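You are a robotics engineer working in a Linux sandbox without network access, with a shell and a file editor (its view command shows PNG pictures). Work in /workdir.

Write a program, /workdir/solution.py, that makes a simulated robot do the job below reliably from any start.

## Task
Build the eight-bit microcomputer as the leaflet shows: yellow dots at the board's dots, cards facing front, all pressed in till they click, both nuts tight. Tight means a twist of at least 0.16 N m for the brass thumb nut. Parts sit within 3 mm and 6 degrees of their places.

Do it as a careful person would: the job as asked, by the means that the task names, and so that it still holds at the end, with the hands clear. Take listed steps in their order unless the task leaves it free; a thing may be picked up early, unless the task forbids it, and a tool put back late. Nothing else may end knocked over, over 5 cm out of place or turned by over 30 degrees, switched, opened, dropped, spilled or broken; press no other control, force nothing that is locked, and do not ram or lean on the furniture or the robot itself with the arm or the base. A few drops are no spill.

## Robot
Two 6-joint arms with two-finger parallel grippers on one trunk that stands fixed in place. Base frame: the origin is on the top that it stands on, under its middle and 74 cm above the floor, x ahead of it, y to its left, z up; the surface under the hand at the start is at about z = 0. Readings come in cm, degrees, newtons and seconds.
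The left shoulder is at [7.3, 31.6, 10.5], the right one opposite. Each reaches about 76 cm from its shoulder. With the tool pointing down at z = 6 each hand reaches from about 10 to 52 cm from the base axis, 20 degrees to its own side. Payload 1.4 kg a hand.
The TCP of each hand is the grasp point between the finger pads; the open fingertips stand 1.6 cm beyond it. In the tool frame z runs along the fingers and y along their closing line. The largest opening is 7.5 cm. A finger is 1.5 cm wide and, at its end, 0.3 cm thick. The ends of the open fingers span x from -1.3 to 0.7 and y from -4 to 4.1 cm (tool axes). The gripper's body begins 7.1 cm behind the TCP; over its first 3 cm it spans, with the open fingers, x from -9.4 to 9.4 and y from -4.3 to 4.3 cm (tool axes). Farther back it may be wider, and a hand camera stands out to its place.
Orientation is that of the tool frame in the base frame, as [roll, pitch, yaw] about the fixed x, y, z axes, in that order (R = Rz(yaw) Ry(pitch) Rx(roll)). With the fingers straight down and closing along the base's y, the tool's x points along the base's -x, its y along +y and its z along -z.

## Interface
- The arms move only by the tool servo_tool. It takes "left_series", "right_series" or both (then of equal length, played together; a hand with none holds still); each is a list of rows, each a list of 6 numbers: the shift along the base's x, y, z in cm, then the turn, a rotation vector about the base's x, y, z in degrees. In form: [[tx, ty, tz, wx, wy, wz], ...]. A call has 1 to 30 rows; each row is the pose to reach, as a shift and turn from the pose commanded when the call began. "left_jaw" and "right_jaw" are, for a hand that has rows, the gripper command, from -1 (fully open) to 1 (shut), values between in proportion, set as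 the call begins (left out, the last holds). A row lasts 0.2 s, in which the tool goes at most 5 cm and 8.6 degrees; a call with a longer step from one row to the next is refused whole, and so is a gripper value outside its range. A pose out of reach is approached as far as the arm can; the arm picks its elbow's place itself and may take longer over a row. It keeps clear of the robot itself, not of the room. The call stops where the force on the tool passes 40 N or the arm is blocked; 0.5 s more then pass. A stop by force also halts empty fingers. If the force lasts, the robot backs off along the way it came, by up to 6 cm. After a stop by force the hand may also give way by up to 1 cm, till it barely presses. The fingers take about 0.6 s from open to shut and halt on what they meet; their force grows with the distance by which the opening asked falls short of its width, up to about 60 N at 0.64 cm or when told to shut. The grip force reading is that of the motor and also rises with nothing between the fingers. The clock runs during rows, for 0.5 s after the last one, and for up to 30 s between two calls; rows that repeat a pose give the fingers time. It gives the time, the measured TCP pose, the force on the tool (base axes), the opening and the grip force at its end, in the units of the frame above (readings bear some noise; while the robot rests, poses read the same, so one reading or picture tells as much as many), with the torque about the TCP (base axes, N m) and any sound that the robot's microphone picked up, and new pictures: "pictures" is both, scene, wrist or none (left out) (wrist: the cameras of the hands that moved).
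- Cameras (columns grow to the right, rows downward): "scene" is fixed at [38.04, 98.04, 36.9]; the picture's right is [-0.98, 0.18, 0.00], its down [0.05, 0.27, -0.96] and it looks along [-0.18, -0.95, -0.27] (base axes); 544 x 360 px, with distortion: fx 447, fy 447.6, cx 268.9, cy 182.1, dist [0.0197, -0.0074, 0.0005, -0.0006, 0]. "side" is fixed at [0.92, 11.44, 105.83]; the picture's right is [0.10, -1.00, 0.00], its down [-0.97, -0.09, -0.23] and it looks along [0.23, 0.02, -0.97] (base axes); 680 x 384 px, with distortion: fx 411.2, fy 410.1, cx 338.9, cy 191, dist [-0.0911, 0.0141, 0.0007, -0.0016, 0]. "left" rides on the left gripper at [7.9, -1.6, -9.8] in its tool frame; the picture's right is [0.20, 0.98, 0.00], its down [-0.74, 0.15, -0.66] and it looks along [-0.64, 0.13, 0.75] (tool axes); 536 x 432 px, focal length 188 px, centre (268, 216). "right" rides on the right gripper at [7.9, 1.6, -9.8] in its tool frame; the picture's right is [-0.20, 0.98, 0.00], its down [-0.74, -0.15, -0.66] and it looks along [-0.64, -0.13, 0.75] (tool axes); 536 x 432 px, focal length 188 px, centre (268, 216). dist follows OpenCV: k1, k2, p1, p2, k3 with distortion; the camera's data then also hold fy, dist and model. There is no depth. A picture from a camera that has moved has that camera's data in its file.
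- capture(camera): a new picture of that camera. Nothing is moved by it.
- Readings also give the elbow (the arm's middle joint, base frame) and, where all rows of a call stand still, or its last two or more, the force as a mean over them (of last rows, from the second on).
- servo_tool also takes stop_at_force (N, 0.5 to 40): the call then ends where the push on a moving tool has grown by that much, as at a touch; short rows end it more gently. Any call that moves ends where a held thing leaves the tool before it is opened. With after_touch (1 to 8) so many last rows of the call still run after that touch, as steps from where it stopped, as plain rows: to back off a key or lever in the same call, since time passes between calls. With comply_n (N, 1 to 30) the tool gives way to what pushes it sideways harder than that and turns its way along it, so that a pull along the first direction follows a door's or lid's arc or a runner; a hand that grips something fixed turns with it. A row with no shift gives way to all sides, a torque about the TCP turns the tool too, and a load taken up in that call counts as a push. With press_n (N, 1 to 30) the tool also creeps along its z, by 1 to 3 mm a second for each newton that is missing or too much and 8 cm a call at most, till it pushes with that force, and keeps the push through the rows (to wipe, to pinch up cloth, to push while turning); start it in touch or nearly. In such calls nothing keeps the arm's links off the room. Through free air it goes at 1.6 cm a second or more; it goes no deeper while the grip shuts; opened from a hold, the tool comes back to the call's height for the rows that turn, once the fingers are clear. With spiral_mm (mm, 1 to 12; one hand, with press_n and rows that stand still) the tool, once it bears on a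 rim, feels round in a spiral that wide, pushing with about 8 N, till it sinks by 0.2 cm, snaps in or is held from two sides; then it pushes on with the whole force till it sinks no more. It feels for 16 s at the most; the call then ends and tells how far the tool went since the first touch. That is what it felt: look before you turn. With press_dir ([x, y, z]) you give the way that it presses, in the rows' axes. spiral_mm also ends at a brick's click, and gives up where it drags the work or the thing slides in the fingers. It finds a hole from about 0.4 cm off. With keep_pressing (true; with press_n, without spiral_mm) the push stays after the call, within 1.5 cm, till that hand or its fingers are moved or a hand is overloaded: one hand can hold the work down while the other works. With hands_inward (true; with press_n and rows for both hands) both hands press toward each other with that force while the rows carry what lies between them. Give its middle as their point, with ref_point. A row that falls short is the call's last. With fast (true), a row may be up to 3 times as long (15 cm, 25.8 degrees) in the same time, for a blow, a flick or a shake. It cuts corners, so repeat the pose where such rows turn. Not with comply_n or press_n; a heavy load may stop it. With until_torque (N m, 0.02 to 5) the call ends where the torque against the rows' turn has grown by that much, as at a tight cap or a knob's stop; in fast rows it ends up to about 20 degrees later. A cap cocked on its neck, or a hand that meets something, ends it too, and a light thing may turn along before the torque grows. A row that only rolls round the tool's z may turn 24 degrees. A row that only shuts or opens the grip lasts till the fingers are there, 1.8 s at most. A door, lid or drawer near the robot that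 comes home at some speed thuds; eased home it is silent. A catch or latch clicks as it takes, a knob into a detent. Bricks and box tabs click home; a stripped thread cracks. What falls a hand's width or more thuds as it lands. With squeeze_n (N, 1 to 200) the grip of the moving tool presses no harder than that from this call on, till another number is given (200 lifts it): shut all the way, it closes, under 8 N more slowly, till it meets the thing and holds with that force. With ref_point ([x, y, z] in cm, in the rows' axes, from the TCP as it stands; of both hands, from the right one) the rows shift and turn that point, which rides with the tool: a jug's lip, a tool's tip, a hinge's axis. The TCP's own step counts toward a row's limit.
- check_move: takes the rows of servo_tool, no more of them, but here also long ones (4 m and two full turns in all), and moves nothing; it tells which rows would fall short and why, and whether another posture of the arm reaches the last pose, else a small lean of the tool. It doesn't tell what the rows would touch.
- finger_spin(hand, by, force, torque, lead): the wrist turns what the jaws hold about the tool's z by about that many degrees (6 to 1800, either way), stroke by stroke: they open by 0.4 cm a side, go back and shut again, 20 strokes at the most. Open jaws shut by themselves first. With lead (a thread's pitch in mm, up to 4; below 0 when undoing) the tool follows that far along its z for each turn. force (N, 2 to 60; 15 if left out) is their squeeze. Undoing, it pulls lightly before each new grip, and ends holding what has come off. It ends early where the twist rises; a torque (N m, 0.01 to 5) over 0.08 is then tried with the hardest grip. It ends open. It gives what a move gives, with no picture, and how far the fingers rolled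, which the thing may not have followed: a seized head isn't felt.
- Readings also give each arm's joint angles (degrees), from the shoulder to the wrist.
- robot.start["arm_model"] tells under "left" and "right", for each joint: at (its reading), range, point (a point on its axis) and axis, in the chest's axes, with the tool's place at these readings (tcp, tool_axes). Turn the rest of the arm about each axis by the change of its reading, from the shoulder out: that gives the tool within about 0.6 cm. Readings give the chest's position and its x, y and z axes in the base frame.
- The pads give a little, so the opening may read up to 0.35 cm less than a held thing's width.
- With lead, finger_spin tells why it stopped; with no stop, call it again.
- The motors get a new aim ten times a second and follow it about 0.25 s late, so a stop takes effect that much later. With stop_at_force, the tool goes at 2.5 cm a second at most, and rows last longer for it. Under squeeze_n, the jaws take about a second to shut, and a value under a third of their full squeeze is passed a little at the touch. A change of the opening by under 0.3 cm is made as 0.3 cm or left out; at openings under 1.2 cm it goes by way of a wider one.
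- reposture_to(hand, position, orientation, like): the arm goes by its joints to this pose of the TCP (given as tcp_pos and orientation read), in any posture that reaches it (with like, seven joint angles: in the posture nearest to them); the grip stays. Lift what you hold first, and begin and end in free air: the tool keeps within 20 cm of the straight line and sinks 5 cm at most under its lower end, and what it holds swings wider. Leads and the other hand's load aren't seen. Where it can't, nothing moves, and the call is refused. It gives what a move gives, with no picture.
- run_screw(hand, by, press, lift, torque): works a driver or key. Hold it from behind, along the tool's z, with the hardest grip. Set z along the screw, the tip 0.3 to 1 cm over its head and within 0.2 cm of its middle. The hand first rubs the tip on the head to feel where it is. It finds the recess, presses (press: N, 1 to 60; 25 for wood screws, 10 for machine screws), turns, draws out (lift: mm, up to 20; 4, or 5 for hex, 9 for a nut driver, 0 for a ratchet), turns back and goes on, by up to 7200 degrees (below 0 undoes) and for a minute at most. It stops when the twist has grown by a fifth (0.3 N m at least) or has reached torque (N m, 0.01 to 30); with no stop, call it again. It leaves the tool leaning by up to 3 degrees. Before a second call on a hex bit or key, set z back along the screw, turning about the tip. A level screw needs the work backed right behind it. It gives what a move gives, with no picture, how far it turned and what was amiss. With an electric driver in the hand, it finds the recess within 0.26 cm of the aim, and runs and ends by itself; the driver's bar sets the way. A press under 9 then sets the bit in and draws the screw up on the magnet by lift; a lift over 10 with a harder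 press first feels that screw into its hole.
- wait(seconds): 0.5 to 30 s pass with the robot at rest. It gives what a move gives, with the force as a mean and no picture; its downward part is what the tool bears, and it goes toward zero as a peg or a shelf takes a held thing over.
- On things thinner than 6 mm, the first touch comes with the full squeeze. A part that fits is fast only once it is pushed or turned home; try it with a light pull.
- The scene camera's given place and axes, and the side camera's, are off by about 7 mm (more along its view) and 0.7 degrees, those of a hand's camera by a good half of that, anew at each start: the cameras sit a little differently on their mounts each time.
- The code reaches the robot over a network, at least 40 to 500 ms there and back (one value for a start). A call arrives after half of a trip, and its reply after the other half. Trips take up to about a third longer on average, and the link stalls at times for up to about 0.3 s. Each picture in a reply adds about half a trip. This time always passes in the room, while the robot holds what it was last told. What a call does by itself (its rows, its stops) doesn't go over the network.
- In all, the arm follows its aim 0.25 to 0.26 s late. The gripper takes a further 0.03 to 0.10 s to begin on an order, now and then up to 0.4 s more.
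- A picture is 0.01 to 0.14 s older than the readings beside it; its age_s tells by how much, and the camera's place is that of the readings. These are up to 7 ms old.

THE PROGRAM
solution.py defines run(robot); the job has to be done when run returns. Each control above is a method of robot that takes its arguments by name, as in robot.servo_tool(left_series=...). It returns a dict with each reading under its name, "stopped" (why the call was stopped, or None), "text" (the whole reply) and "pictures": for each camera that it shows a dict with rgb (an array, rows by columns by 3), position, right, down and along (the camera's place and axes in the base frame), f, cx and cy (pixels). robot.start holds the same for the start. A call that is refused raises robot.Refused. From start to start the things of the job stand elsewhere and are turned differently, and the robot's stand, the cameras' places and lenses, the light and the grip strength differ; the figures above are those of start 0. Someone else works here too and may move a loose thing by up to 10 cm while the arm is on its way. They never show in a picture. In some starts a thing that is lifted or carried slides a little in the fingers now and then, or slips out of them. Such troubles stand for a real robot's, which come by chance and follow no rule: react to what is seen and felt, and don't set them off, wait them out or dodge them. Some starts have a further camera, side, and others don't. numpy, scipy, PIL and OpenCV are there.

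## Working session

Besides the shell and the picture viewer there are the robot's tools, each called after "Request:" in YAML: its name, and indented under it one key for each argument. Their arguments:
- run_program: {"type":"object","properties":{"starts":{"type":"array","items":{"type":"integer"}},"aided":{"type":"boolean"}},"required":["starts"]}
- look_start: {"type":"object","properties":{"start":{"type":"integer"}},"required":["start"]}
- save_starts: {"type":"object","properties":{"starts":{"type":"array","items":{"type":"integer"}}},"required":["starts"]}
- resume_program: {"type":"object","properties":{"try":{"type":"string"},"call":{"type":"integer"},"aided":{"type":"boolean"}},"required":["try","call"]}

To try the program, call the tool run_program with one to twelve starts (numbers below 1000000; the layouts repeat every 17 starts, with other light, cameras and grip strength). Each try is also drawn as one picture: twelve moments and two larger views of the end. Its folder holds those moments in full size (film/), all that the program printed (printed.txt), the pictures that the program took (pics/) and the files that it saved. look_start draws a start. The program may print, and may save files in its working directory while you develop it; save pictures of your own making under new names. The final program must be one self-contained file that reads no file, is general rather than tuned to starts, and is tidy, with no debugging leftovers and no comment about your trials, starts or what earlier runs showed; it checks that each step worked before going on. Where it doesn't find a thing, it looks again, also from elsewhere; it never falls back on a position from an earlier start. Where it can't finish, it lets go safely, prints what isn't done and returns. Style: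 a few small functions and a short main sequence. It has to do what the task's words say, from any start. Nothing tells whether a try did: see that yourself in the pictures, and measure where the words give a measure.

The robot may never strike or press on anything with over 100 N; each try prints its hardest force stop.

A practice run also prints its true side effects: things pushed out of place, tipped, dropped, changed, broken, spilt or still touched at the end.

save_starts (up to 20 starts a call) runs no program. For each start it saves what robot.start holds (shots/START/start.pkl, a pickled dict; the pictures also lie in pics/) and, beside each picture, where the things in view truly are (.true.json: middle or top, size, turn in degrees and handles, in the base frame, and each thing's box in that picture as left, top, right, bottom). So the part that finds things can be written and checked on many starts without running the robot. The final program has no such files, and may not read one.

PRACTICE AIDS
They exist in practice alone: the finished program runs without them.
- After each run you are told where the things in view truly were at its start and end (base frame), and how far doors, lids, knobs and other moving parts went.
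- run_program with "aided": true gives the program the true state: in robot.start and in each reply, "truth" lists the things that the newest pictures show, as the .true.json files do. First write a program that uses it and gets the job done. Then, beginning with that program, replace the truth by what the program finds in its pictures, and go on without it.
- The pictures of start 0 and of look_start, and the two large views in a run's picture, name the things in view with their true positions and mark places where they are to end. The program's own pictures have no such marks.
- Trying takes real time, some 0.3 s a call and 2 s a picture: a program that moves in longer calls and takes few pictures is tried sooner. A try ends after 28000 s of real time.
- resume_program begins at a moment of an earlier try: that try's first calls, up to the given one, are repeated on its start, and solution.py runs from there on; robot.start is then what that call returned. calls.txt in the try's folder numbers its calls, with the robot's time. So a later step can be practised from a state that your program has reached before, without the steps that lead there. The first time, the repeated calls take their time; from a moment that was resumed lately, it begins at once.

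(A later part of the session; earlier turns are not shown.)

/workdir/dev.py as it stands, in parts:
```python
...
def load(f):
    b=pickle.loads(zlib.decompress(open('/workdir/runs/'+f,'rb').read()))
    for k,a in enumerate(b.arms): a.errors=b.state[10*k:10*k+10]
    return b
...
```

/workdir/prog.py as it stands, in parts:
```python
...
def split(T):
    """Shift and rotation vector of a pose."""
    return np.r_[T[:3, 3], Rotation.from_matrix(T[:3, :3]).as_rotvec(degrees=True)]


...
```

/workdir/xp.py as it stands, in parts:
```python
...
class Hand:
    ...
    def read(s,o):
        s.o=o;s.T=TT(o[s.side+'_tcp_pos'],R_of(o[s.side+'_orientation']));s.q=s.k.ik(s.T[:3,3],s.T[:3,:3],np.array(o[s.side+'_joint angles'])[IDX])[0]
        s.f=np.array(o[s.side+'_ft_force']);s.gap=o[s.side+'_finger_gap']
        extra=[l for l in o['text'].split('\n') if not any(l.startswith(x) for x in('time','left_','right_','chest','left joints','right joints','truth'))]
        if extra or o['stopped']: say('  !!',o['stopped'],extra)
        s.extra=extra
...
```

```bash
cd /workdir; cut -c1-200 runs/040_start228/log.txt | sed -n '/FIT clock/,$p' | head -130
```

```text
[515] FIT clock real 901 cpu 78
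[517]  plan clock left tilt 5 [-67.    32.36  86.08  56.4   83.1  107.95] None 1.4s
[519]    opening +2.8
[521]     see tray  w 0.38 q 0.36 3 [-0.04  0.06  0.04  0.09  0.61 -0.22]
[521]     see clock  w 0.37 q 0.35 [-0.   -0.07 -0.    0.89]
[522]  grip
[524]     see tray  w 0.35 q 0.38  [-0.03 -0.09 -0.01  0.1  -0.31  0.37]
[524]     see clock  w 0.34 q 0.34 [-0.    0.01 -0.   -0.04]
[526]    settle 2 [-0.06 -0.    0.11] [-0.08  0.17  0.16] bias [-0.21 -0.51  0.36  0.08 -0.1  -0.25]
[528]   height -0.17
[530]    settle 2 [-0.04  0.03  0.08] [-0.34  0.11 -0.14] bias [-0.21 -0.51  0.36  0.08 -0.1  -0.25]
[531]     see clock  w 0.29 q 0.32 [ 0.11 -0.06  0.   -4.85]
[533]    settle 2 [-0.02  0.08  0.02] [ 0.03  0.01 -0.01] bias [-0.21 -0.51  0.36  0.08 -0.1  -0.25]
[534]     see clock  w 0.31 q 0.35 [-0.09  0.04 -0.    0.81]
[537]    grip 1.93 26.1
[538]  insert
[541]     see board  w 0.32 q 0.47 3 [-0.17 -0.04  0.05 -0.08  0.13  0.25]
[541]     held w 0.16 q 0.35 moved 0.09 rel [ 0.26  0.02  2.97 -0.07] true [ 0.28  0.13  2.93 -1.    2.  ]
[541]  gauge
[546]     see board  w 0.31 q 0.46  [ 0.   -0.06  0.    0.09 -0.09 -0.35]
[546]     held w 0.12 q 0.33 moved 0.01 rel [ 0.55 -0.    1.68 -0.02] true [0.57 0.06 1.73 0.   2.  ]
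[548]    settle 2 [-0.02  0.03 -0.03] [ 0.01 -0.18  0.01] bias [-0.21 -0.51  0.36  0.08 -0.1  -0.25]
[549]     see board  w 0.30 q 0.45  [ 0.06 -0.   -0.13 -0.11  0.09  0.29]
[549]     held w 0.23 q 0.58 moved 0.01 rel [ 0.39  0.03  1.05 -0.32] true [ 0.37  0.11  1.03 -1.    2.  ]
[553]    push 8 [-1.7  0.6  9.5] [-0.05 -0.09 -0.12]
[554]     see board  w 0.28 q 0.43  [-0.03 -0.14 -0.17 -0.24  0.03 -0.1 ]
[554]     held w 0.25 q 0.72 moved 0.01 rel [ 0.4   0.02  0.31 -0.33] true [ 0.37  0.11  0.33 -1.    2.  ]
[554]   landed [0.5  0.   0.36] miss [-0.1   0.02 -0.05] true [ 0.37  0.11  0.33 -1.    2.  ]
[557]   height 0.05
[559]     see board  w 0.30 q 0.46  [-0.08  0.01  0.27  0.25 -0.1  -0.22]
[559]     held w 0.23 q 0.72 moved 0.00 rel [ 0.17 -0.07  1.25  0.18] true [0.16 0.06 1.23 0.   2.  ]
[561]    settle 2 [ 0.03 -0.03  0.  ] [-0.23 -0.03  0.12] bias [-0.21 -0.51  0.36  0.08 -0.1  -0.25]
[562]     see board  w 0.30 q 0.45  [ 0.1   0.11 -0.1  -0.06  0.07  0.29]
[562]     held w 0.21 q 0.61 moved 0.02 rel [-0.12 -0.14  0.76 -0.42] true [-0.09 -0.09  0.73  0.    1.  ]
[564]    settle 2 [-0.   -0.01  0.01] [-0.2   0.02  0.19] bias [-0.21 -0.51  0.36  0.08 -0.1  -0.25]
[565]     see board  w 0.30 q 0.45  [ 0.01  0.01 -0.01 -0.03 -0.    0.02]
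[565]     held w 0.24 q 0.72 moved 0.02 rel [-0.02 -0.03  0.68 -0.22] true [-0.06  0.01  0.63  0.    1.  ]
[569]    push 8 [-2.2  0.6  9.7] [-0.03 -0.06 -0.1 ]
[570]     see board  w 0.29 q 0.43  [-0.04 -0.13 -0.13 -0.16  0.05 -0.06]
[570]     held w 0.26 q 0.69 moved 0.01 rel [-0.02 -0.01  0.12 -0.26] true [-0.04  0.11  0.13  0.    1.  ]
[570]   landed [0.   0.   0.36] miss [-0.02 -0.01 -0.24] true [-0.04  0.11  0.13  0.    1.  ]
[572]    push 10 [ 0.4 -0.7 13.8] [-0.   -0.02 -0.04]
[574]    push 13 [-1.5  0.6 15.9] [ 0.01  0.   -0.07]
[578]    opening +2.8
[580]  press_top
[582]     see board  w 0.31 q 0.45  [ 0.    0.19  0.26  0.28 -0.09  0.02]
[584]    settle 2 [ 0.05 -0.04 -0.01] [-0.11 -0.14  0.1 ] bias [-0.21 -0.51  0.36  0.08 -0.1  -0.25]
[585]     see board  w 0.33 q 0.47  [ 0.05 -0.07 -0.13 -0.07 -0.02  0.05]
[589]    push 10 [-0.2 -0.2 12.5] [-0.08 -0.17 -0.16]
[591]    push 13 [-2.   2.2 16.6] [-0.01 -0.03 -0.08]
[593]    push 16 [-1.9  1.2 19.1] [-0.   -0.   -0.13]
[595]    push 19 [-1.8  1.3 23. ] [-0.   -0.   -0.05]
[597]    push 22 [ 0.4  0.2 25.5] [-0.03  0.03 -0.06]
[599]    push 25 [-1.2  0.7 27.9] [-0.14  0.05 -0.28]
[601]    push 28 [-2.4  0.8 31. ] [-0.07  0.01 -0.19]
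[604] SETBACK the clock did not click
[604]  recover
[608]  locate
[610]     see board  w 0.29 q 0.42 3 [-0.17  0.02  0.09 -0.65  0.55 -0.07]
[610]   found clock board [ 3.81  6.06  1.76 -1.28]
[610] FIT clock real 1005 cpu 88
[612]  plan clock left tilt 10 [ -6.59   1.92 121.55  52.06  97.89  66.31] None 3.2s
[614]    opening +1.2
[616]     see board  w 0.34 q 0.40 3 [ 0.23  0.23 -0.1   0.82 -0.37 -0.13]
[616]     see clock  w 0.29 q 0.26 [   0.91    0.34   -0.06 -176.74]
[618]  plan clock left tilt 10 [   0.76    1.9   121.75   55.81   79.75 -109.33] None 3.9s
[621]    opening +1.2
[623]     see board  w 0.27 q 0.40 3 [ 0.17 -0.02 -0.03 -0.88 -1.09  0.12]
[623]     see clock  w 0.31 q 0.46 [  0.6    0.42   0.11 179.38]
[625]  plan clock left tilt 10 [ -6.75   4.61 118.73  53.13  96.42  63.37] None 2.9s
[628]    opening +1.2
[630]     see board  w 0.34 q 0.42 3 [-0.22 -0.14  0.    0.75  0.98 -0.5 ]
[630]     see clock  w 0.34 q 0.27 [   0.91    0.43   -0.01 -178.67]
[632]  plan clock left tilt 10 [   1.34    0.31  123.52   53.17   80.84 -108.87] None 2.9s
[635]    opening +1.2
[637]     see board  w 0.27 q 0.41 3 [ 0.26  0.1   0.09 -0.82 -1.05  0.58]
[637]     see clock  w 0.30 q 0.42 [   0.86    0.36    0.05 -178.  ]
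[639]  plan clock left tilt 10 [ -6.83   7.33 115.68  55.79  95.94  61.06] None 2.4s
[642]    opening +1.2
[644]     see board  w 0.34 q 0.42 3 [-0.4  -0.07 -0.07  0.77  1.17 -0.59]
[644]     see clock  w 0.29 q 0.20 [   0.64    0.53    0.08 -171.81]
[646]  plan clock left tilt 5 [  12.3    -6.39  133.51   43.76   96.67 -106.23] None 2.8s
[649]    opening +2.8
[651]     see board  w 0.30 q 0.46 3 [ 0.38  0.02  0.14 -0.79 -1.06  0.59]
[651]     see clock  w 0.32 q 0.48 [  0.71   0.34   0.11 170.94]
[651] SETBACK the clock can't be handed over
[651]  recover
[655]  locate
[658]     see board  w 0.29 q 0.43 3 [-0.39 -0.03 -0.01  0.24  1.38 -0.59]
[658]   found clock board [ 2.95 -5.96  1.59  3.08]
[658] FIT clock real 1099 cpu 107
[660]  plan clock left tilt 10 [-26.92  12.71 109.58  49.48  96.19  41.83] None 3.2s
[662]    opening +2.8
[664]     see board  w 0.37 q 0.49 3 [ 0.06 -0.15 -0.03  0.36 -0.36  0.01]
[664]     see clock  w 0.34 q 0.59 [ 0.08 -0.17 -0.25 -0.91]
[665]  grip
[667]     see board  w 0.32 q 0.44  [ 0.01  0.   -0.    0.09 -0.07 -0.  ]
[667]     see clock  w 0.29 q 0.44 [-0.   -0.04 -0.02  1.22]
[669]    settle 2 [ 0.15  0.03 -0.13] [ 0.02  0.12 -0.1 ] bias [0. 0. 0. 0. 0. 0.]
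[673]    settle 4 [ 0.07 -0.01 -0.01] [ 0.08  0.02 -0.29] bias [-0.03 -0.32  0.09  0.22  0.16 -0.33]
[674]     see board  w 0.27 q 0.44  [ 0.09  0.15 -0.02  0.13 -0.    0.41]
[674]     see clock  w 0.27 q 0.47 [-0.02  0.08  0.13 -0.5 ]
[676]    settle 2 [-0.02 -0.08  0.04] [ 0.18 -0.19  0.02] bias [-0.03 -0.32  0.09  0.22  0.16 -0.33]
[677]     see board  w 0.29 q 0.46  [ 0.04 -0.06  0.07 -0.17 -0.06 -0.09]
[677]     see clock  w 0.28 q 0.55 [ 0.01 -0.03 -0.04 -2.1 ]
[680]    grip 2.06 29.4
[681]  insert
[683]     see board  w 0.30 q 0.43 3 [-0.13  0.03  0.79 -3.92  0.01 -0.34]
[683]     held w 0.13 q 0.24 moved 0.19 rel [-0.    0.17  0.17 -0.18] true [-0.01 -0.21  1.03  0.    4.  ]
[683]  gauge
[688]     see board  w 0.29 q 0.42  [ 0.15  0.08  0.03 -0.52 -0.22  0.46]
[688]     held w 0.13 q 0.27 moved 0.02 rel [-0.01  0.16  0.21 -0.25] true [ 0.11 -0.13  1.13  0.    5.  ]
[708]    settle 20 [-0.34  0.16 -0.18] [ 0.48  0.47 -0.32] bias [ 0.1  -2.06 -1.39 -2.72 -0.32 -0.13]
[709]     see board  w 0.29 q 0.43  [ 0.18  0.04  0.23 -1.11 -0.24  0.44]
[709]     held w 0.11 q 0.18 moved 0.18 rel [ 0.    0.35  0.44 -0.21] true [-0.03 -0.28  1.33  0.    6.  ]
[711]   !! stopped in row 9 (left hand): the held thing left the tool; the commanded pose is now the measured one []
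[711] SETBACK the left arm was stopped in row 9 (left hand): the held thing left the tool; the commanded pose is now the measured one
[711]  recover
[715]  locate
[717]     see board  w 0.28 q 0.44 3 [-0.27 -0.05 -1.14  5.02  0.74 -0.2 ]
[719]     see board  w 0.28 q 0.44 3 [-0.16 -0.3   0.07 -0.1   0.1  -0.36]
[719]     see tray  w 0.49 q 0.52 3 [ 0.36  0.4   0.2   0.73  0.57 -0.63]
[719]   found clock board [ 2.77 -6.07  1.77 -3.19]
[719] FIT clock real 1195 cpu 122
[721]  plan clock left tilt 15 [-37.06  30.41  89.68  69.98  78.97  37.3 ] None 3.5s
[722]    opening +2.8
[724]     see board  w 0.34 q 0.47 3 [ 0.18  0.36  0.01  0.77 -0.67  0.42]
[724]     see clock  w 0.30 q 0.46 [ 0.2  -0.03 -0.    3.43]
[725]  grip
[727]     see board  w 0.31 q 0.45  [-0.03 -0.01 -0.01  0.04  0.15  0.  ]
```

```bash
cd /workdir; grep -c "heard in capture" runs/040_*/log.txt; grep -c "heard in capture" runs/039_*/log.txt | tr '\n' ' '; echo; for r in 039 040; do echo $r; grep -h "heard:" runs/${r}_*/log.txt | sed 's/^\[[0-9]*\]//' | sort | uniq -c; done; grep -c press_top runs/039_*/log.txt runs/040_*/log.txt | tr '\n' ' '; ls runs/040_start228 | head -30; sed -n 565,606p runs/040_start228/calls.txt | cut -c1-200
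```

```text
runs/040_start205/log.txt:0
runs/040_start208/log.txt:0
runs/040_start209/log.txt:0
runs/040_start210/log.txt:0
runs/040_start211/log.txt:0
runs/040_start214/log.txt:0
runs/040_start218/log.txt:0
runs/040_start219/log.txt:0
runs/040_start220/log.txt:0
runs/040_start227/log.txt:0
runs/040_start228/log.txt:0
runs/040_start237/log.txt:0
runs/039_start187/log.txt:0 runs/039_start188/log.txt:0 runs/039_start189/log.txt:0 runs/039_start192/log.txt:0 runs/039_start193/log.txt:0 runs/039_start194/log.txt:0 runs/039_start198/log.txt:0 runs/039_start199/log.txt:0 runs/039_start200/log.txt:0 runs/039_start201/log.txt:0 runs/039_start202/log.txt:0 runs/039_start203/log.txt:0 
039
      1    !! None ['heard: pop']
    141    !! None ['heard: snap']
040
    122    !! None ['heard: snap']
      1    !! stopped in row 2 (left hand): the force on the tool passed its limit at 40 N (the readings are from after the stop); the commanded pose is now the measured one ['heard: snap']
runs/039_start187/log.txt:6 runs/039_start188/log.txt:5 runs/039_start189/log.txt:6 runs/039_start192/log.txt:3 runs/039_start193/log.txt:3 runs/039_start194/log.txt:4 runs/039_start198/log.txt:3 runs/039_start199/log.txt:7 runs/039_start200/log.txt:4 runs/039_start201/log.txt:6 runs/039_start202/log.txt:5 runs/039_start203/log.txt:4 runs/040_start205/log.txt:6 runs/040_start208/log.txt:0 runs/040_start209/log.txt:4 runs/040_start210/log.txt:3 runs/040_start211/log.txt:5 runs/040_start214/log.txt:6 runs/040_start218/log.txt:6 runs/040_start219/log.txt:5 runs/040_start220/log.txt:5 runs/040_start227/log.txt:6 runs/040_start228/log.txt:4 runs/040_start237/log.txt:5 calls.txt
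data.pkl
film
film.png
log.txt
pics
printed.txt
solution.py
565 846.6 s capture
566 847.1 s check_move
567 848.9 s servo_tool
568 849.1 s check_move
569 850.7 s servo_tool
570 850.9 s capture
571 851.4 s check_move
572 852.6 s servo_tool
573 852.8 s check_move
574 854.6 s servo_tool
575 854.9 s check_move
576 857.2 s servo_tool
577 857.4 s check_move
578 858.6 s servo_tool
579 860.3 s servo_tool
580 862.1 s servo_tool
581 863.8 s servo_tool
582 864.0 s capture
583 864.6 s check_move
584 867.0 s servo_tool
585 867.2 s capture
586 867.8 s check_move
587 869.8 s servo_tool
588 870.0 s check_move
589 871.7 s servo_tool
590 872.0 s check_move
591 873.3 s servo_tool
592 873.5 s check_move
593 874.9 s servo_tool
594 875.1 s check_move
595 876.4 s servo_tool
596 876.6 s check_move
597 878.0 s servo_tool
598 878.2 s check_move
599 879.6 s servo_tool
600 879.8 s check_move
601 881.1 s servo_tool
602 881.3 s check_move
603 884.7 s servo_tool
604 886.4 s servo_tool
605 888.0 s servo_tool
606 890.3 s servo_tool
```

```bash
cd /workdir; grep "did not click" runs/0[23]*/log.txt | cut -c1-150; python - <<'EOF'
import pickle,numpy as np
for run,key,ns in (('228','clock',range(560,612)),('218','memory',range(340,392)),('219','memory',range(330,380))):
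    D=pickle.load(open('/workdir/runs/040_start%s/data.pkl'%run,'rb'))
    for s in D['snaps']:
        if s['n'] in ns and s['truth']:
            print(run,s['n'],[(t['foot_top_z'],t['tilt']) for t in s['truth'] if key in t['name']])
EOF
sed -n '/^\[3[4-9][0-9]\]/p' runs/040_start218/log.txt | cut -c1-150 | grep -v "see board" | head -50
```

```text
runs/024_start34/log.txt:[524] SETBACK the white card did not click
runs/024_start36/log.txt:[662] SETBACK the yellow card did not click
runs/024_start36/log.txt:[810] SETBACK the black card did not click
runs/024_start37/log.txt:[661] SETBACK the blue card did not click
runs/024_start38/log.txt:[146] SETBACK the second memory chip did not click
runs/028_start70/log.txt:[188] SETBACK the first memory chip did not click
runs/028_start74/log.txt:[1241] SETBACK the red card did not click
runs/028_start75/log.txt:[184] SETBACK the first memory chip did not click
runs/028_start80/log.txt:[474] SETBACK the timer did not click
runs/029_start89/log.txt:[471] SETBACK the window chip did not click
runs/029_start97/log.txt:[634] SETBACK the yellow card did not click
runs/034_start152/log.txt:[833] SETBACK the black card did not click
228 562 [([2.2, 3.1], 1)]
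228 565 [([2.1, 3.1], 1)]
228 570 [([1.6, 2.5], 1)]
228 582 [([1.6, 2.5], 0)]
228 585 [([1.6, 2.5], 0)]
228 610 [([1.5, 2.4], 0)]
218 344 [([0.4, 1.2], 0), ([2.2, 3.0], 0)]
218 349 [([0.4, 1.2], 0), ([1.6, 2.4], 0)]
218 361 [([0.4, 1.2], 0), ([1.5, 2.3], 0)]
218 364 [([0.4, 1.2], 0), ([1.5, 2.3], 0)]
218 367 [([0.4, 1.2], 0), ([1.5, 2.3], 0)]
219 330 [([2.1, 2.9], 1), ([1.5, 2.3], 0)]
219 335 [([1.6, 2.4], 0), ([1.5, 2.3], 0)]
219 347 [([1.6, 2.4], 0), ([1.5, 2.3], 0)]
219 352 [([1.6, 2.4], 0), ([1.5, 2.3], 0)]
219 355 [([1.6, 2.4], 0), ([1.5, 2.3], 0)]
[343]    settle 10 [0.01 0.02 0.13] [0.27 0.05 0.07] bias [-0.07 -0.52  0.51 -0.06  0.17 -0.18]
[344]     held w 0.28 q 0.69 moved 0.01 rel [-0.    0.01  0.81 -0.1 ] true [-0.03 -0.03  0.73  0.    0.  ]
[348]    push 8 [-1.7  1.  10.3] [-0.04  0.03 -0.06]
[349]     held w 0.31 q 0.71 moved 0.01 rel [-0.05  0.02  0.15 -0.15] true [-0.03 -0.03  0.13  0.    0.  ]
[349]   landed [0.   0.   0.36] miss [-0.05  0.02 -0.21] true [-0.03 -0.03  0.13  0.    0.  ]
[351]    push 10 [ 0.9 -0.2 13.2] [-0.05 -0.04 -0.03]
[353]    push 13 [-2.6  2.7 16.1] [-0.03 -0.02 -0.04]
[357]    opening +2.8
[359]  press_top
[363]    settle 2 [ 0.04 -0.01  0.06] [ 0.28 -0.17 -0.1 ] bias [-0.07 -0.52  0.51 -0.06  0.17 -0.18]
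[366]    settle 2 [ 0.   -0.    0.08] [ 0.3  -0.18 -0.  ] bias [-0.07 -0.52  0.51 -0.06  0.17 -0.18]
[371]    push 10 [-0.7  1.6 12.9] [-0.03  0.03 -0.12]
[373]    push 13 [-0.5  1.  15.8] [-0.05 -0.03 -0.04]
[375]    push 16 [-3.5  2.4 19. ] [-0.04 -0.01 -0.03]
[377]    push 19 [-2.2  1.9 22.9] [-0.01 -0.01 -0.03]
[379]    push 22 [-1.7  2.  25.7] [-0.01  0.02 -0.09]
[381]    push 25 [-2.1  2.4 26.5] [-0.18  0.14 -0.43]
[383]    push 28 [-2.5  3.  30.8] [-0.04  0.02 -0.09]
[386] SETBACK the first memory chip did not click
[386]  recover
[390]  locate
[392]   found first memory chip board [3.21 2.24 1.83 0.  ]
[392] FIT first memory chip real 808 cpu 90
[396]  plan first memory chip right tilt 5 [49.   42.8  64.55 67.15 92.2  36.93] None 9.1s
[398]    opening +2.8
```

```bash
cd /workdir; cat src/f_survey.py
```

```text
# ---------------------------------------------------------------- finding things

# A thing is plainly there if its fit has the first worth or, where a glare spoils its colours, the second with that quality.
PLAIN = {"board": (0.22, 0.11, CLEAR), "tray": (0.34, 0.34, 0), "rack": (0.17, 0.17, 0), "bar": (0.29, 0.23, 0.5)}
ROUGH = (2, 2, 1.5, 3, 3, 5)
OVER_TRAY = [(0, -6, 0), (0, 6, 0), (-4, 10, 0), (4, -10, 0), (4, 10, 0), (-4, -10, 0), (0, 0, 0)]


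def look_from(bench, arm, T):
    """Takes a picture with the tool at T; the result is the arm as it stood then."""
    bench.travel(arm, np.clip(arm.solve(T), LOWEST + 2, HIGHEST - 2))
    arm.snap()
    return copy(arm)


def look_around(bench, arm):
    return [look_from(bench, arm, flat(*SHOULDERS[arm.side][:2], swing * np.sign(SHOULDERS[arm.side][1])) @ pose([21, 0, 17], [0, 170, 0]))
            for swing in (-75, -40, -5, 30)]


def look_toward(bench, point, height=17, aside=0):
    """Takes a picture with the nearer arm that has a point in the middle of its free rows."""
    arm = min(bench.arms, key=lambda arm: norm(point[:2] - SHOULDERS[arm.side][:2]))
    x, y = point[:2] - SHOULDERS[arm.side][:2]
    stances = grid(np.arange(19, 39, 1.5), [height, height - 4], range(165, 201, 5))
    tools = flat(*SHOULDERS[arm.side][:2], np.degrees(np.arctan2(y, x)) + aside) @ [
        pose([radius, 0, z], [0, pitch, 0]) for radius, z, pitch in stances]
    rows = pixels(inv(tools @ arm.mount)[:, :3] @ [*point, 1])[:, 1]
    costs = np.abs(rows - 125) + 5 * (height - stances[:, 1]) + 0.5 * np.abs(stances[:, 2] - 170) + 0.2 * arm.strain(tools, 0)
    for T in tools[np.argsort(costs)]:
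        if bench.clearance(arm, arm.solve(T), arm.gap) > 1.5:
            return look_from(bench, arm, T)
    raise Setback("the %s arm finds no place to look from" % arm.side)


def in_view(view, places, within=44):
    seen = apply(inv(view.camera), places[:, :3, 3])
    return (np.abs(pixels(seen) - [268, 130]) < [268, 145]).all(1) & (norm(seen, axis=1) < within) & (seen[:, 2] > 5)


def guesses(bench, thing, views):
    """Where the views suggest that a stand or the bar lies, the likeliest place first."""
    spots = grid(np.arange(5, 56, 1.2), np.arange(-50, 66, 1.2), [0.3])
    spots = spots[bench.distance(spots, [thing] + [part for part in bench.parts if part.host is thing]) > 0]
    places = flat(spots[:, :1], spots[:, 1:2], np.arange(0, 360 if thing is bench.board else 180, 7.5)).reshape(-1, 4, 4)
    scores = np.zeros(len(places))
    for view in views:
        seen = np.flatnonzero(in_view(view, places))
        alike = thing.likeness(view.image, view.hidden(), inv(view.camera) @ places[seen], TABLE, 0.6)
        if thing not in bench.stands:
            alike = by_edges(bench, view, thing, places[seen], alike)
        scores[seen] = np.maximum(scores[seen], alike)
    return places[promising(scores, places[:, :2, 3], 3, 9)]


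def by_edges(bench, view, thing, places, alike):
    """Colour alone does not tell the bar from other pale strips, so the best places are rated by their edges too."""
    scores = np.zeros(len(places))
    for k in promising(alike, places[:, :2, 3], 20, 2.5):
        scores[k] = best(bench.sight(view, thing, places[k:k + 1], (2, 2, 0.5, 1, 1, 5))).worth
    return scores


def sort_cards(view, rack, inertia=0):
    """Tells by their colours in which slots the cards stand; with inertia, only a plain view moves them."""
    cards = [card for card in rack.cards if card.host in (None, rack)]
    scores = np.log(rack.tabs(view.image, view.hidden(), inv(view.camera) @ rack.pose[None])[..., 0])
    if inertia:
        scores += inertia * (np.abs(rack.slots[:, 1, 3] - [[card.local[1, 3]] for card in cards]) < 1)
    for card, slot in zip(cards, linear_sum_assignment(-scores)[1]):
        card.host, card.local = rack, rack.slots[slot]


def line_up(bench, view, guess):
    """The rack's best fit about a guess that may be out by a slot; the cards are sorted to suit it."""
    rack, fits = bench.rack, []
    for T in guess @ flat(0, [0, -4.2, 4.2]):
        for _ in range(2):
            rack.put(T)
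            sort_cards(view, rack)
            fits += bench.sight(view, rack, around(T, 1.2, 0.6, steps(4, 4)), ROUGH, reaches=WIDEST)
            T = fits[-1].pose
    rack.put(best(fits).pose)
    sort_cards(view, rack)
    return best(fits)


def facing(view, card):
    """Evidence that a card's chips are on the side where they are thought to be; below 0 if they are on the other."""
    T = inv(view.camera) @ card.pose
    eye = unit(inv(T)[:3, 3] - [0, 0, 4])
    uv = pixels(apply(T, grid([-2.9, 2.9], [0.2 * np.sign(eye[1])], [3.8, 5.6])))[None]
    if not 0.35 < abs(eye[1]) < 0.8 or card.colour[0] < 100 or sample(view.hidden(), uv).any() or (uv < 0).any():
        return 0
    chips, bare = tones(sample(view.image, uv))[0].reshape(2, 2, 3).transpose(1, 0, 2)
    return -eye[1] * (norm(bare - chips, axis=1).mean() - 0.35)


def confirm(bench, thing, guess):
    """Looks closely at a guess, again where that puts the thing elsewhere; true if it is plainly there."""
    worth, less, quality = PLAIN[thing.name]
    for _ in range(3):
        view = look_toward(bench, guess[:3, 3])
        places = around(guess, 9, 0.75, steps(174 if thing is bench.board else 90, 6))
        unread = thing is bench.rack and thing.home is None
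        if unread:
            thing.put(places[thing.likeness(view.image, view.hidden(), inv(view.camera) @ places).argmax()])
            sort_cards(view, thing)
        fit = best(bench.sight(view, thing, places, ROUGH, 5, reaches=WIDEST)
                   + bench.sight(view, thing, around(guess, 2.25, 0.75, steps(12, 6)), ROUGH, 3, reaches=WIDEST))
        if unread:
            fit = line_up(bench, view, flat(*fit.pose[:2, 3], yaw_of(fit.pose)))
        if fit.worth < worth / 2:
            break
        near = norm(fit.pose[:2, 3] - guess[:2, 3]) < 4
        guess = flat(*fit.pose[:2, 3], yaw_of(fit.pose))
        if near and fit.worth > (less if fit.quality > quality else worth):
            thing.put(fit.pose if thing in bench.stands else guess)
            if thing in bench.stands:
                bench.see_stand(view, thing, 1)
            return True
    return False


def find(bench, thing, views=()):
    """Finds a stand or the bar: where it last was, else by these views, else by new ones along the table."""
    if thing.local is None or not confirm(bench, thing, thing.pose):
        for x in (None, 15, 29, 43):
            if x:
                views = [look_toward(bench, np.array([x, y, 0])) for y in range(48, -49, -16)]
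            if any(confirm(bench, thing, guess) for guess in guesses(bench, thing, views)):
                return
        raise Setback("the %s is not to be seen" % thing.name)


def read_rack(bench, views):
    """Finds out which way the cards face and where each of them stands."""
    rack, evidence = bench.rack, 0
    for aside in (0, 20, -20, 35, -35):
        views = [view for view in views if in_view(view, rack.pose[None])[0]] + [look_toward(bench, rack.pose[:3, 3], 15, aside)]
        if not aside:
            line_up(bench, views[-1], rack.pose)
        for view in views:
            if bench.see_stand(view, rack, 3):
                evidence += sum(facing(view, card) for card in rack.cards)
        if abs(evidence) > 0.4:
            break
        views = []
    if evidence < 0:
        rack.put(rack.pose @ flat(0, 0, 180))
        for card in rack.cards:
            card.local = pose(-2 * card.local[:3, 3] * [1, 1, 0]) @ card.local


def yellow_patches(view):
    """The rays to a picture's yellow patches, among which are the chips' dots and the nuts."""
    _, _, sizes, centres = cv2.connectedComponentsWithStats(yellow(view.image) & (1 - view.hidden()))
    uv = centres[1:][sizes[1:, cv2.CC_STAT_AREA] > 3]
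    return np.c_[(uv - CENTRE) / FOCAL, np.ones(len(uv))]


def beneath(bench, view, ray, height):
    """What bears a thing whose top, at that height, lies on a ray; and the frame on it under that point."""
    for host, level in ((bench.tray, TRAY_FLOOR), (bench.board, SOCKET_TOP - 0.2), (None, 0)):
        frame = host.pose if host else pose()
        camera = inv(frame) @ view.camera
        eye, way = camera[:3, 3], camera[:3, :3] @ ray
        point = eye + way * (level + height - eye[2]) / min(way[2], -0.01)
        if host is None or (np.abs(point) < host.highs[0])[:2].all():
            return host, frame @ flat(*point[:2], 0, level)


def candidates(bench, view, parts, middle):
    """For each yellow patch about the middle that no known thing explains: its host, and each part's best fit there."""
    known = [part for part in bench.parts if part.local is not None and part not in parts]
    for ray in yellow_patches(view):
        host, T = beneath(bench, view, ray, 1)
        if norm(T[:2, 3] - middle[:2]) < 13 and all(other.distance(apply(T, [[0, 0, 1]]))[0] > 0.7 for other in known):
            fits = []
            for part in parts:
                foot = beneath(bench, view, ray, part.mark[2])[1]
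                turned = around(foot, 0.8, 0.2, np.arange(0, 1 if part.kind == "nut" else 360, 9))
                places = np.vstack([turned @ flat(*-top.mean(0)[:2]) for _, top, _ in part.solids[1:]])
                fits.append(best(bench.sight(view, part, places, part.slack(0.003 if host is bench.tray else 0.3),
                                             12 if part.width < 2.1 else 3, host.colour if host else TABLE, NARROW)))
            yield host, T, fits


def find_loose(bench, parts, points):
    """Looks at these points till each of the chips and nuts is plainly seen at a patch of its own."""
    spots, worths, places = [], np.zeros((len(parts), 200)), {}
    for count, point in enumerate(points):
        view = look_toward(bench, point, 12)
        for stand in (bench.board, bench.tray):
            if stand.distance([point])[0] < 8:
                bench.see_stand(view, stand, 3)
        for host, T, fits in candidates(bench, view, parts, point):
            spots.append(T[:2, 3])
            column = np.argmax(norm(spots - T[:2, 3], axis=1) < 2.5)
            for row, fit in enumerate(fits):
                if fit.worth > worths[row, column]:
                    worths[row, column], places[row, column] = fit.worth, (host, inv(host.pose) @ fit.pose if host else fit.pose)
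        chosen = list(zip(*linear_sum_assignment(-worths)))
        if min(worths[key] for key in chosen) > (0.27 - 0.02 * count if count < len(points) - 1 else 0.13):
            for part, key in zip(parts, chosen):
                part.host, part.local = places[key]
            return
    raise Setback("the %s is not to be seen" % parts[min(chosen, key=lambda key: worths[key])[0]].name)


def survey(bench):
    views = []
    for arm in bench.arms:
        arm.resync()
        arm.travel(bench.rise(arm, arm.read, 15.5))
    for arm in bench.arms:
        own = look_around(bench, arm)
        arm.calibrate(own)
        views += own
    for thing in bench.stands + [part for part in bench.parts if part.kind == "bar"]:
        find(bench, thing, views)
    for view in views:
        for stand in bench.stands:
            if in_view(view, stand.pose[None], 38)[0]:
                bench.see_stand(view, stand, 3)
    read_rack(bench, views)
    bench.rack.home = bench.rack.pose
    find_loose(bench, [part for part in bench.parts if part.kind in ("chip", "nut")], apply(bench.tray.pose, OVER_TRAY))
```

```bash
cd /workdir; cat show.py | head -40; python show.py 040_start208 raw z=1 cols=2 97 99 109 119 121 149 2>&1 | tail -3; python - <<'EOF'
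import pickle,numpy as np
D=pickle.load(open('/workdir/runs/040_start208/data.pkl','rb'))
for s in D['snaps']:
    if s['n'] in (83,97,99,121,149) and s['truth']:
        print(s['n'],[t for t in s['truth'] if 'processor' in t['name']])
EOF
cat src/c_kit.py
```

```text
# show.py RUN n1 n2 ... : pictures with the fits logged at these calls
from data import *
from dev import draw
import sys
d=glob.glob('/workdir/runs/'+sys.argv[1])[0]
D,S=snaps(d);S={s['n']:s for s in S};last={s['side']:s for s in S.values()}
b=Bench.__new__(Bench);b.board,b.tray,b.parts=make_board(),make_tray(),make_parts();b.rack=Rack([p for p in b.parts if p.kind=='card']);b.stands=[b.board,b.tray,b.rack]
TH={t.name:t for t in b.stands+b.parts}
args=sys.argv[2:];z=1.5;crop=(0,0,536,262);raw=False;cols=2
ims=[]
for a in args:
    if a.startswith('z='): z=float(a[2:]);continue
    if a.startswith('cols='): cols=int(a[5:]);continue
    if a.startswith('crop='): crop=tuple(int(x) for x in a[5:].split(','));continue
    if a=='raw': raw=not raw;continue
    n=int(a);s=S[n];im=(image(s['file'])*last[s['side']]['gain']).clip(0,255)
    arm=arm_of(d,dict(s,mount=last[s['side']]['mount']));hid=arm.hidden()
    out=cv2.resize(np.ascontiguousarray(im.astype(np.uint8)[...,::-1]),None,fx=z,fy=z,interpolation=cv2.INTER_CUBIC)
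    for f in D['fits']:
        if f['n']!=n or raw: continue
        t=TH[f['name']];own=list(t.solids)
        for k,L in f['on'].items(): own+=moved(TH[k].solids,L)
        m=Model(own,t.step);T=f['T'];pts,o,step=m.edges(T,hid)
        if not len(pts): continue
        uv,nn,w=nearest_edges(im,T,pts,o,step,1);r=((uv-pixels(apply(T,pts)))*nn).sum(1);w=w/(1+(r/.45)**2)**2
        for p,k in zip((pixels(apply(T,pts))+.5)*z-.5,w): cv2.circle(out,tuple(int(round(a*16)) for a in p),10,((255,255,0) if f['kind']=='stand' else (0,255,0)) if k>.3 else (0,0,255),-1,cv2.LINE_AA,4)
    out=np.ascontiguousarray(out[int(crop[1]*z):int(crop[3]*z),int(crop[0]*z):int(crop[2]*z)][::-1,::-1])
    cv2.putText(out,str(n),(3,14),0,.5,(0,255,255),1);ims.append(out)
H=max(i.shape[0] for i in ims);W=max(i.shape[1] for i in ims)
ims=[cv2.copyMakeBorder(i,0,H-i.shape[0],0,W-i.shape[1],cv2.BORDER_CONSTANT) for i in ims]
while len(ims)%cols: ims.append(np.zeros_like(ims[0]))
cv2.imwrite('/tmp/m.png',np.vstack([np.hstack(ims[i:i+cols]) for i in range(0,len(ims),cols)]))
83 [{'name': 'white processor chip', 'centre': [36.3, -8.7, 0.8], 'size': [5.2, 1.6, 0.8], 'yaw': -88.0, 'tilt': 0, 'foot_top_z': [0.4, 1.2]}]
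97 [{'name': 'white processor chip', 'centre': [35.6, -4.2, 1.1], 'size': [5.2, 1.6, 0.8], 'yaw': -85.0, 'tilt': 172, 'foot_top_z': [0.4, 1.9]}]
99 [{'name': 'white processor chip', 'centre': [35.6, -4.2, 1.1], 'size': [5.2, 1.6, 0.8], 'yaw': -85.0, 'tilt': 172, 'foot_top_z': [0.4, 1.9]}]
121 [{'name': 'white processor chip', 'centre': [35.6, -4.2, 1.1], 'size': [5.2, 1.6, 0.8], 'yaw': -85.0, 'tilt': 172, 'foot_top_z': [0.4, 1.9]}]
149 [{'name': 'white processor chip', 'centre': [35.6, -4.2, 1.1], 'size': [5.2, 1.6, 0.8], 'yaw': -85.0, 'tilt': 172, 'foot_top_z': [0.4, 1.9]}]
# ---------------------------------------------------------------- the kit, as the leaflet shows it

GREEN, BLACK, IVORY, YELLOW = (44, 83, 51), (50, 45, 40), (165, 152, 127), (207, 180, 70)
STEEL, BRASS, GOLD, WOOD = (135, 133, 130), (125, 90, 30), (170, 130, 65), (115, 80, 52)
BEIGE, FINGER = (178, 163, 146), (55, 52, 50)
PCB_TOP, SOCKET_TOP, SLOT_TOP, SHOULDER, STUD_TOP = 1.4, 1.83, 2.6, 8.0, 9.8
SLOT_X, POST_Y, TRAY_FLOOR, RACK_FLOOR, CARD_LEAN = -6.2, 8.2, 0.4, 0.8, 2.3
# name, colour, the body's length, width and top; the socket's x, y, length, width and contact row
CHIPS = [("processor", (202, 187, 159), 5.2, 1.53, 0.8, 5.8, 6.2, 5.35, 2.05, 0.762),
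         ("first memory chip", BLACK, 3.7, 1.38, 0.8, 3.0, 2.2, 3.83, 2.05, 0.762),
         ("second memory chip", BLACK, 3.7, 1.38, 0.8, 8.8, 2.2, 3.83, 2.05, 0.762),
         ("window chip", (122, 114, 112), 3.7, 1.52, 0.8, 3.0, -1.8, 3.83, 2.05, 0.762),
         ("timer", (111, 65, 100), 3.17, 1.53, 0.8, 8.8, -1.8, 3.32, 2.05, 0.762),
         ("clock", SILVER, 2.0, 1.4, 0.9, 3.0, -6.0, 2.06, 1.33, 0.381),
         ("relay", (43, 66, 120), 2.0, 1.5, 1.9, 8.8, -6.0, 2.06, 1.57, 0.508)]
# name, colour, the slot's y
CARDS = [("red card", (110, 40, 36), 5.2), ("yellow card", (160, 122, 31), 2.6), ("blue card", (44, 57, 90), 0),
         ("white card", (150, 135, 120), -2.6), ("black card", (41, 37, 34), -5.2)]
# How far the mouth of its seat lies above a part's place, how far it must sink under what light push to have entered,
# its play, and a spot beside the mouth (with its height) on which it can be set to learn how it sits in the hand.
Seating = namedtuple("Seating", "depth entry nudge play rest")
SEATING = {"chip": Seating(0.36, 0.065, 8, 0.13, (0.5, 0, 0)), "card": Seating(0.8, 0.11, 10, 0.22, (1.2, 0, 0)),
           "bar": Seating(1.8, 0.25, 2, 0.22, (0.6, 0, 0)), "nut": Seating(0.8, 0.15, 2, 0.2, (0, 2.8, -0.8))}
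# A tight nut's twist in N m, the least that it turns on its way down the stud, and one step of a stroke.
TIGHT, THREAD, TURN = 0.42, 1950, 6
FINGERTIP = np.array([0.07, 0, 1.66])


def hold(height, yaw, tilt, back=0):
    """The tool in a part's frame: fingertips at that height, tilted about their closing line."""
    lift = 0.3 * abs(np.sin(np.radians(tilt)))
    return flat(0, 0, yaw, height + lift) @ pose([-back, 0, 0], [0, 180 + tilt, 0]) @ pose(-FINGERTIP)


class Thing:
    """Something with a shape, whose pose is kept relative to its host: a stand, a hand or the table."""

    def __init__(self, name, solids, colour, step=0.3):
        self.name, self.solids, self.colour, self.step = name, solids, colour, step
        self.model, self.looks = Model(solids, step), {}
        self.host = self.local = None
        corners = [np.vstack(solid[:2]) for solid in solids]
        self.lows, self.highs = np.array([c.min(0) for c in corners]), np.array([c.max(0) for c in corners])
        self.peaks = np.vstack([high for _, high, _ in solids])

    @property
    def pose(self):
        return self.local if self.host is None else self.host.pose @ self.local

    def put(self, T, host=None):
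        self.host, self.local = host, T if host is None else inv(host.pose) @ T

    def likeness(self, image, hidden, poses, ground=TABLE, grain=None):
        if (ground, grain) not in self.looks:
            self.looks[ground, grain] = swatches(self.solids, grain or 2 * self.step, ground)
        return likeness(image, hidden, self.looks[ground, grain], poses)

    def distance(self, points):
        return outside(apply(inv(self.pose), points), self.lows * [1, 1, 0], self.highs)


class Part(Thing):
    """A thing to be fitted: its seat on the board, how it goes in and how it is held."""

    def __init__(self, name, kind, solids, seat, width, height, yaws, turns=(0,)):
        super().__init__(name, solids, solids[0][2], {"chip": 0.1, "card": 0.2}.get(kind, 0.16))
        self.kind, self.seat, self.width, self.height, self.yaws, self.turns = kind, seat, width, height, yaws, turns
        self.depth, self.entry, self.nudge, self.play, self.rest, self.clicks = *SEATING[kind], kind in ("chip", "card")
        self.top, self.mark = self.highs[:, 2].max(), solids[1][1].mean(0)
        self.source, self.chosen, self.failed, self.landings, self.turned = None, [], Counter(), 0, 0
        self.fast = self.done = False

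    def slack(self, rise):
        """How freely a fit may shift and turn it while it lies at rest."""
        lean = {"card": 3, "bar": 1}.get(self.kind, 0.1)
        return 0.5, 0.5, rise, lean, 0.1, 0.01 if self.kind == "nut" else 4

    def pads(self):
        """While it is held: an upright frame on the part, at the fingertips, with y along their closing line."""
        tips = inv(self.local) @ pose(FINGERTIP)
        return flat(*tips[:2, 3], np.degrees(np.arctan2(-tips[0, 1], tips[1, 1])), self.height)


class Rack(Thing):
    """The block in which the cards stand, in any order. They hide most of it, so their colours count too."""

    def __init__(self, cards):
        super().__init__("rack", [box(0, 0, 11.2, 21.2, 0, 1.6, WOOD)], WOOD)
        self.cards, self.home = cards, None
        self.slots = flat(0, steps(8.4, 4.2), 0, RACK_FLOOR) @ pose(turn=[CARD_LEAN, 0, 0])

    def tabs(self, image, hidden, poses):
        """The likeness of each card that is still to be taken, in each slot, at each pose of the rack."""
        places = (poses @ self.slots[:, None]).reshape(-1, 4, 4)
        return np.reshape([card.likeness(image, hidden, places, None) for card in self.cards if card.host in (None, self)],
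                          (-1, len(self.slots), len(poses)))

    def likeness(self, image, hidden, poses, *_):
        tabs = self.tabs(image, hidden, poses).max(1)
        return (super().likeness(image, hidden, poses) ** 3 * tabs.prod(0)) ** (1 / (3 + len(tabs)))


def make_board():
    solids = [box(0, 0, 25.6, 19.2, 1.14, 1.18, STEEL), box(0, 0, 24.55, 18.35, 1.18, PCB_TOP, GREEN)]
    solids += [box(SLOT_X, y, 7.65, 1.21, PCB_TOP, SLOT_TOP, IVORY) for _, _, y in CARDS]
    for *_, x, y, length, width, row in CHIPS:
        solids += [box(x, y, length, width, PCB_TOP, SOCKET_TOP, BLACK),
                   disc(x - length / 2 - 0.51, y, 0.255, PCB_TOP, PCB_TOP + 0.01, YELLOW, 8)]
        solids += [box(x, y + s * row, length - 0.31, 0.38, SOCKET_TOP, SOCKET_TOP + 0.01, GOLD) for s in (-1, 1)]
    for y in (POST_Y, -POST_Y):
        solids += [disc(SLOT_X, y, 0.42, PCB_TOP, SHOULDER, BRASS, 6, 30),
                   disc(SLOT_X, y, 0.2, SHOULDER, STUD_TOP, STEEL, 8)]
    return Thing("board", solids, GREEN)


def make_tray():
    solids = [box(0, 0, 17.8, 25.8, 0, TRAY_FLOOR, BEIGE)]
    for s in (-1, 1):
        solids += [box(s * 8.75, 0, 0.3, 25.8, TRAY_FLOOR, 0.95, BEIGE), box(0, s * 12.75, 17.2, 0.3, TRAY_FLOOR, 0.95, BEIGE)]
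    return Thing("tray", solids, BEIGE)


def make_parts():
    """The parts in the leaflet's order. A part's frame stands at the middle of its underside."""
    parts = []
    for name, colour, length, width, top, x, y, *_ in CHIPS:
        solids = [box(0, 0, length, width, 0.4, top, colour), disc(0.33 - length / 2, 0, 0.25, top, top + 0.01, YELLOW)]
        if name in ("processor", "timer"):
            solids.append(box(-0.2, 0, 1, 0.95, top, top + 0.03, GOLD))
        parts.append(Part(name, "chip", solids, flat(x, y, 0, SOCKET_TOP - 0.36), length,
                          max(0.42, top - 0.9), (90, -90)))
    for name, colour, y in CARDS:
        solids = [box(0, 0, 9.2, 0.16, 0.8, 6.1, colour), box(0, 0, 4.2, 0.8, 5.2, 6.2, colour),
                  box(0, 0, 6.4, 0.16, 0, 0.8, GOLD)]
        parts.append(Part(name, "card", solids, flat(SLOT_X, y, 0, SLOT_TOP - 0.8), 0.8, 4.9, (0, 180)))
    solids = [box(0, 0, 1.8, 18.6, 0, 1, SILVER)] + [disc(0, y, 0.28, 1, 1.01, BLACK, 20) for y in (POST_Y, -POST_Y)]
    parts.append(Part("bar", "bar", solids, flat(SLOT_X, 0, 0, SHOULDER), 1.8, 0.3, (90, -90), (0, 180)))
    for name, y in (("back nut", POST_Y), ("front nut", -POST_Y)):
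        solids = [disc(0, 0, 1.17, 0.5, 1.3, (155, 112, 36), 16), disc(0, 0, 0.22, 1.3, 1.31, BLACK, 8)]
        parts.append(Part(name, "nut", solids, flat(SLOT_X, y, 0, SHOULDER + 1), 2.34, 0.45, range(0, 360, 30), range(0, 360, 15)))
    return parts
```

View /tmp/m.png

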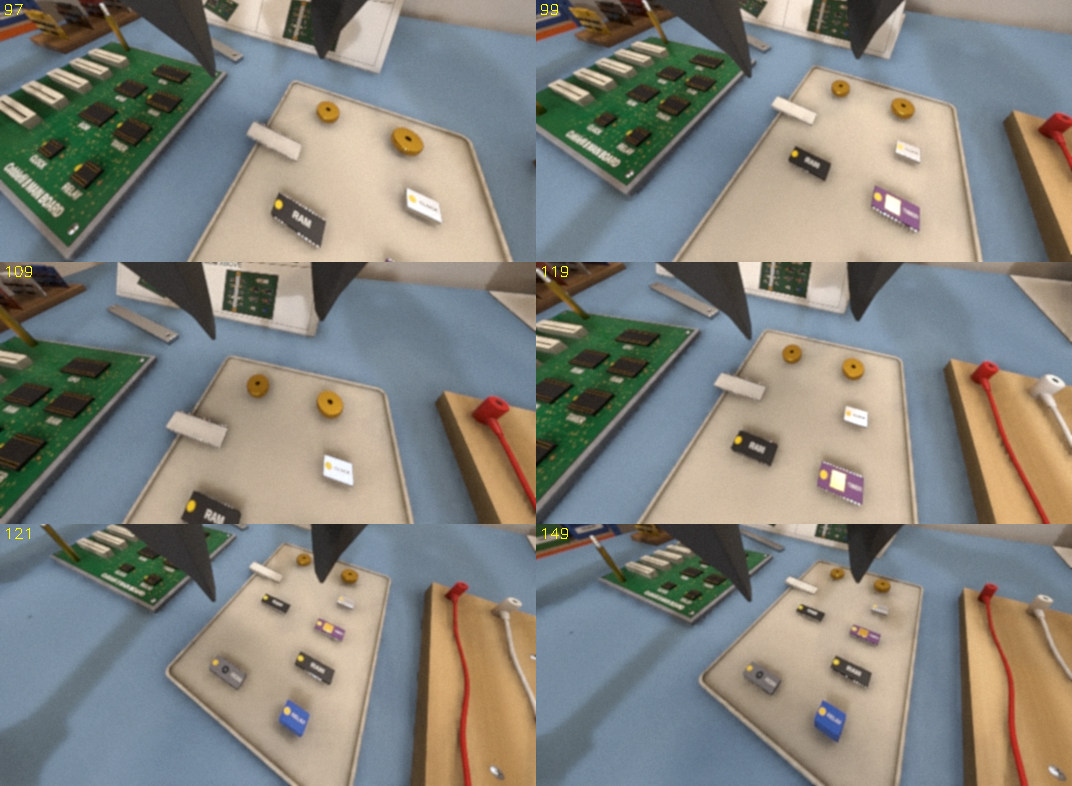

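```bash
cd /workdir; python - <<'EOF'
import glob,re
runs=sorted(glob.glob('runs/0[234]*/log.txt'));n=0
for f in runs:
    if int(f[5:8])<24: continue
    part=None;stage=None;seen=False;L=open(f).read().split('\n')
    if not any('FIT' in l for l in L): continue
    n+=1;prev=[]
    for l in L:
        m=re.search(r'FIT (.*?) real',l) or re.search(r'FIT (.*)',l)
        if m: part=m.group(1)
        m=re.match(r'\[\d+\]  (insert|gauge|press_top|tighten|set_down|grip|swivel|recover|locate)',l)
        if m: stage=m.group(1)
        if 'SETBACK' in l and ('left the tool' in l or 'slipped' in l): print(f[5:-8],part,stage,l[:60],'| prev:',prev[-2][:70])
        prev.append(l)
print(n)
EOF
```

```text
024_start36 second memory chip insert [387] SETBACK the left arm was stopped: stopped in row 1 (le | prev: [385]    see second memory chip q 0.62 [ 0.   -0.01 -0.   -0.01  0.   
028_start70 first memory chip insert [244] SETBACK the left arm was stopped in row 5 (left hand): | prev: [243]  insert
028_start70 first memory chip insert [264] SETBACK the left arm was stopped in row 5 (left hand): | prev: [263]  insert
028_start70 first memory chip insert [286] SETBACK the left arm was stopped in row 5 (left hand): | prev: [285]  insert
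028_start70 first memory chip insert [306] SETBACK the left arm was stopped in row 5 (left hand): | prev: [305]  insert
028_start75 first memory chip insert [209] SETBACK the left arm was stopped in row 5 (left hand): | prev: [208]  insert
028_start75 first memory chip gauge [262] SETBACK the left arm was stopped in row 5 (left hand): | prev: [260]     held w 0.16 q 0.41 moved 0.00 rel [ 0.03 -0.05  0.33 -0.56] 
028_start75 first memory chip gauge [286] SETBACK the left arm was stopped in row 3 (left hand): | prev: [285]     held w 0.14 q 0.46 moved 0.04 rel [-0.01  0.36  0.34  0.49] 
028_start75 first memory chip insert [309] SETBACK the left arm was stopped in row 5 (left hand): | prev: [308]  insert
028_start75 first memory chip gauge [336] SETBACK the left arm was stopped in row 5 (left hand): | prev: [335]  gauge
028_start80 timer gauge [496] SETBACK the right arm was stopped in row 1 (right hand | prev: [495]  gauge
028_start80 timer gauge [522] SETBACK the right arm was stopped in row 6 (right hand | prev: [520]     held w 0.20 q 0.37 moved 0.04 rel [-0.05 -0.18  0.16 -0.27] 
028_start80 timer gauge [551] SETBACK the right arm was stopped in row 4 (right hand | prev: [550]     held w 0.23 q 0.41 moved 0.01 rel [-0.05 -0.15  0.18 -0.06] 
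028_start80 timer insert [577] SETBACK the right arm was stopped in row 5 (right hand | prev: [576]  insert
028_start80 timer gauge [606] SETBACK the right arm was stopped in row 1 (right hand | prev: [604]     held w 0.18 q 0.36 moved 0.01 rel [-0.05 -0.32  0.29 -0.23] 
028_start80 timer gauge [631] SETBACK the right arm was stopped in row 6 (right hand | prev: [629]     held w 0.20 q 0.35 moved 0.00 rel [-0.04 -0.13  0.13  0.07] 
028_start82 bar gauge [1116] SETBACK the right arm was stopped in row 4 (right han | prev: [1114]     held w 0.22 q 0.62 moved 0.03 rel [ 0.61 -0.08  2.42  0.17]
029_start88 back nut tighten [918] SETBACK the left arm was stopped in row 7 (left hand): | prev: [916]    grip 2.29 47.4
033_start123 bar insert [759] SETBACK the left arm was stopped in row 6 (left hand): | prev: [758]  insert
033_start126 front nut insert [1142] SETBACK the left arm was stopped in row 11 (left hand | prev: [1141]  insert
033_start128 back nut insert [1061] SETBACK the left arm was stopped in row 1 (left hand) | prev: [1060]  insert
033_start132 bar insert [805] SETBACK the right arm was stopped in row 5 (right hand | prev: [804]  insert
034_start145 back nut grip [921] SETBACK the right arm was stopped in row 5 (right hand | prev: [920]    grip 2.3 49.7
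039_start189 back nut set_down [1139] SETBACK the back nut slipped out | prev: [1137]    grip 2.26 58.9
039_start189 back nut recover [1140] SETBACK in recover the left arm was stopped in row 1  | prev: [1139]  recover
039_start200 bar insert [768] SETBACK the left arm was stopped in row 1 (left hand): | prev: [767]  insert
040_start208 processor insert [88] SETBACK the left arm was stopped in row 10 (left hand): | prev: [87]  insert
040_start218 first memory chip recover [437] SETBACK in recover the right arm was stopped in row 4  | prev: [432]  recover
040_start218 first memory chip grip [486] SETBACK the left arm was stopped in row 3 (left hand): | prev: [485]    grip 3.6 30.7
040_start219 second memory chip gauge [408] SETBACK the left arm was stopped in row 1 (left hand): | prev: [405]  gauge
040_start219 second memory chip grip [441] SETBACK the left arm was stopped in row 5 (left hand): | prev: [440]    grip 3.61 26.6
040_start228 clock gauge [711] SETBACK the left arm was stopped in row 9 (left hand): | prev: [709]     held w 0.11 q 0.18 moved 0.18 rel [ 0.    0.35  0.44 -0.21] 
040_start228 clock recover [755] SETBACK in recover the left arm was stopped in row 5 ( | prev: [751]  recover
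040_start228 clock recover [813] SETBACK in recover the left arm was stopped in row 7 ( | prev: [812]  recover
040_start228 clock gauge [854] SETBACK the left arm was stopped in row 7 (left hand): | prev: [852]     held w 0.15 q 0.41 moved 0.03 rel [-0.02  0.09  0.27  0.11] 
040_start228 clock gauge [908] SETBACK the left arm was stopped in row 7 (left hand): | prev: [898]     held w 0.16 q 0.40 moved 0.03 rel [-0.02  0.05  0.07 -0.54] 
110
```

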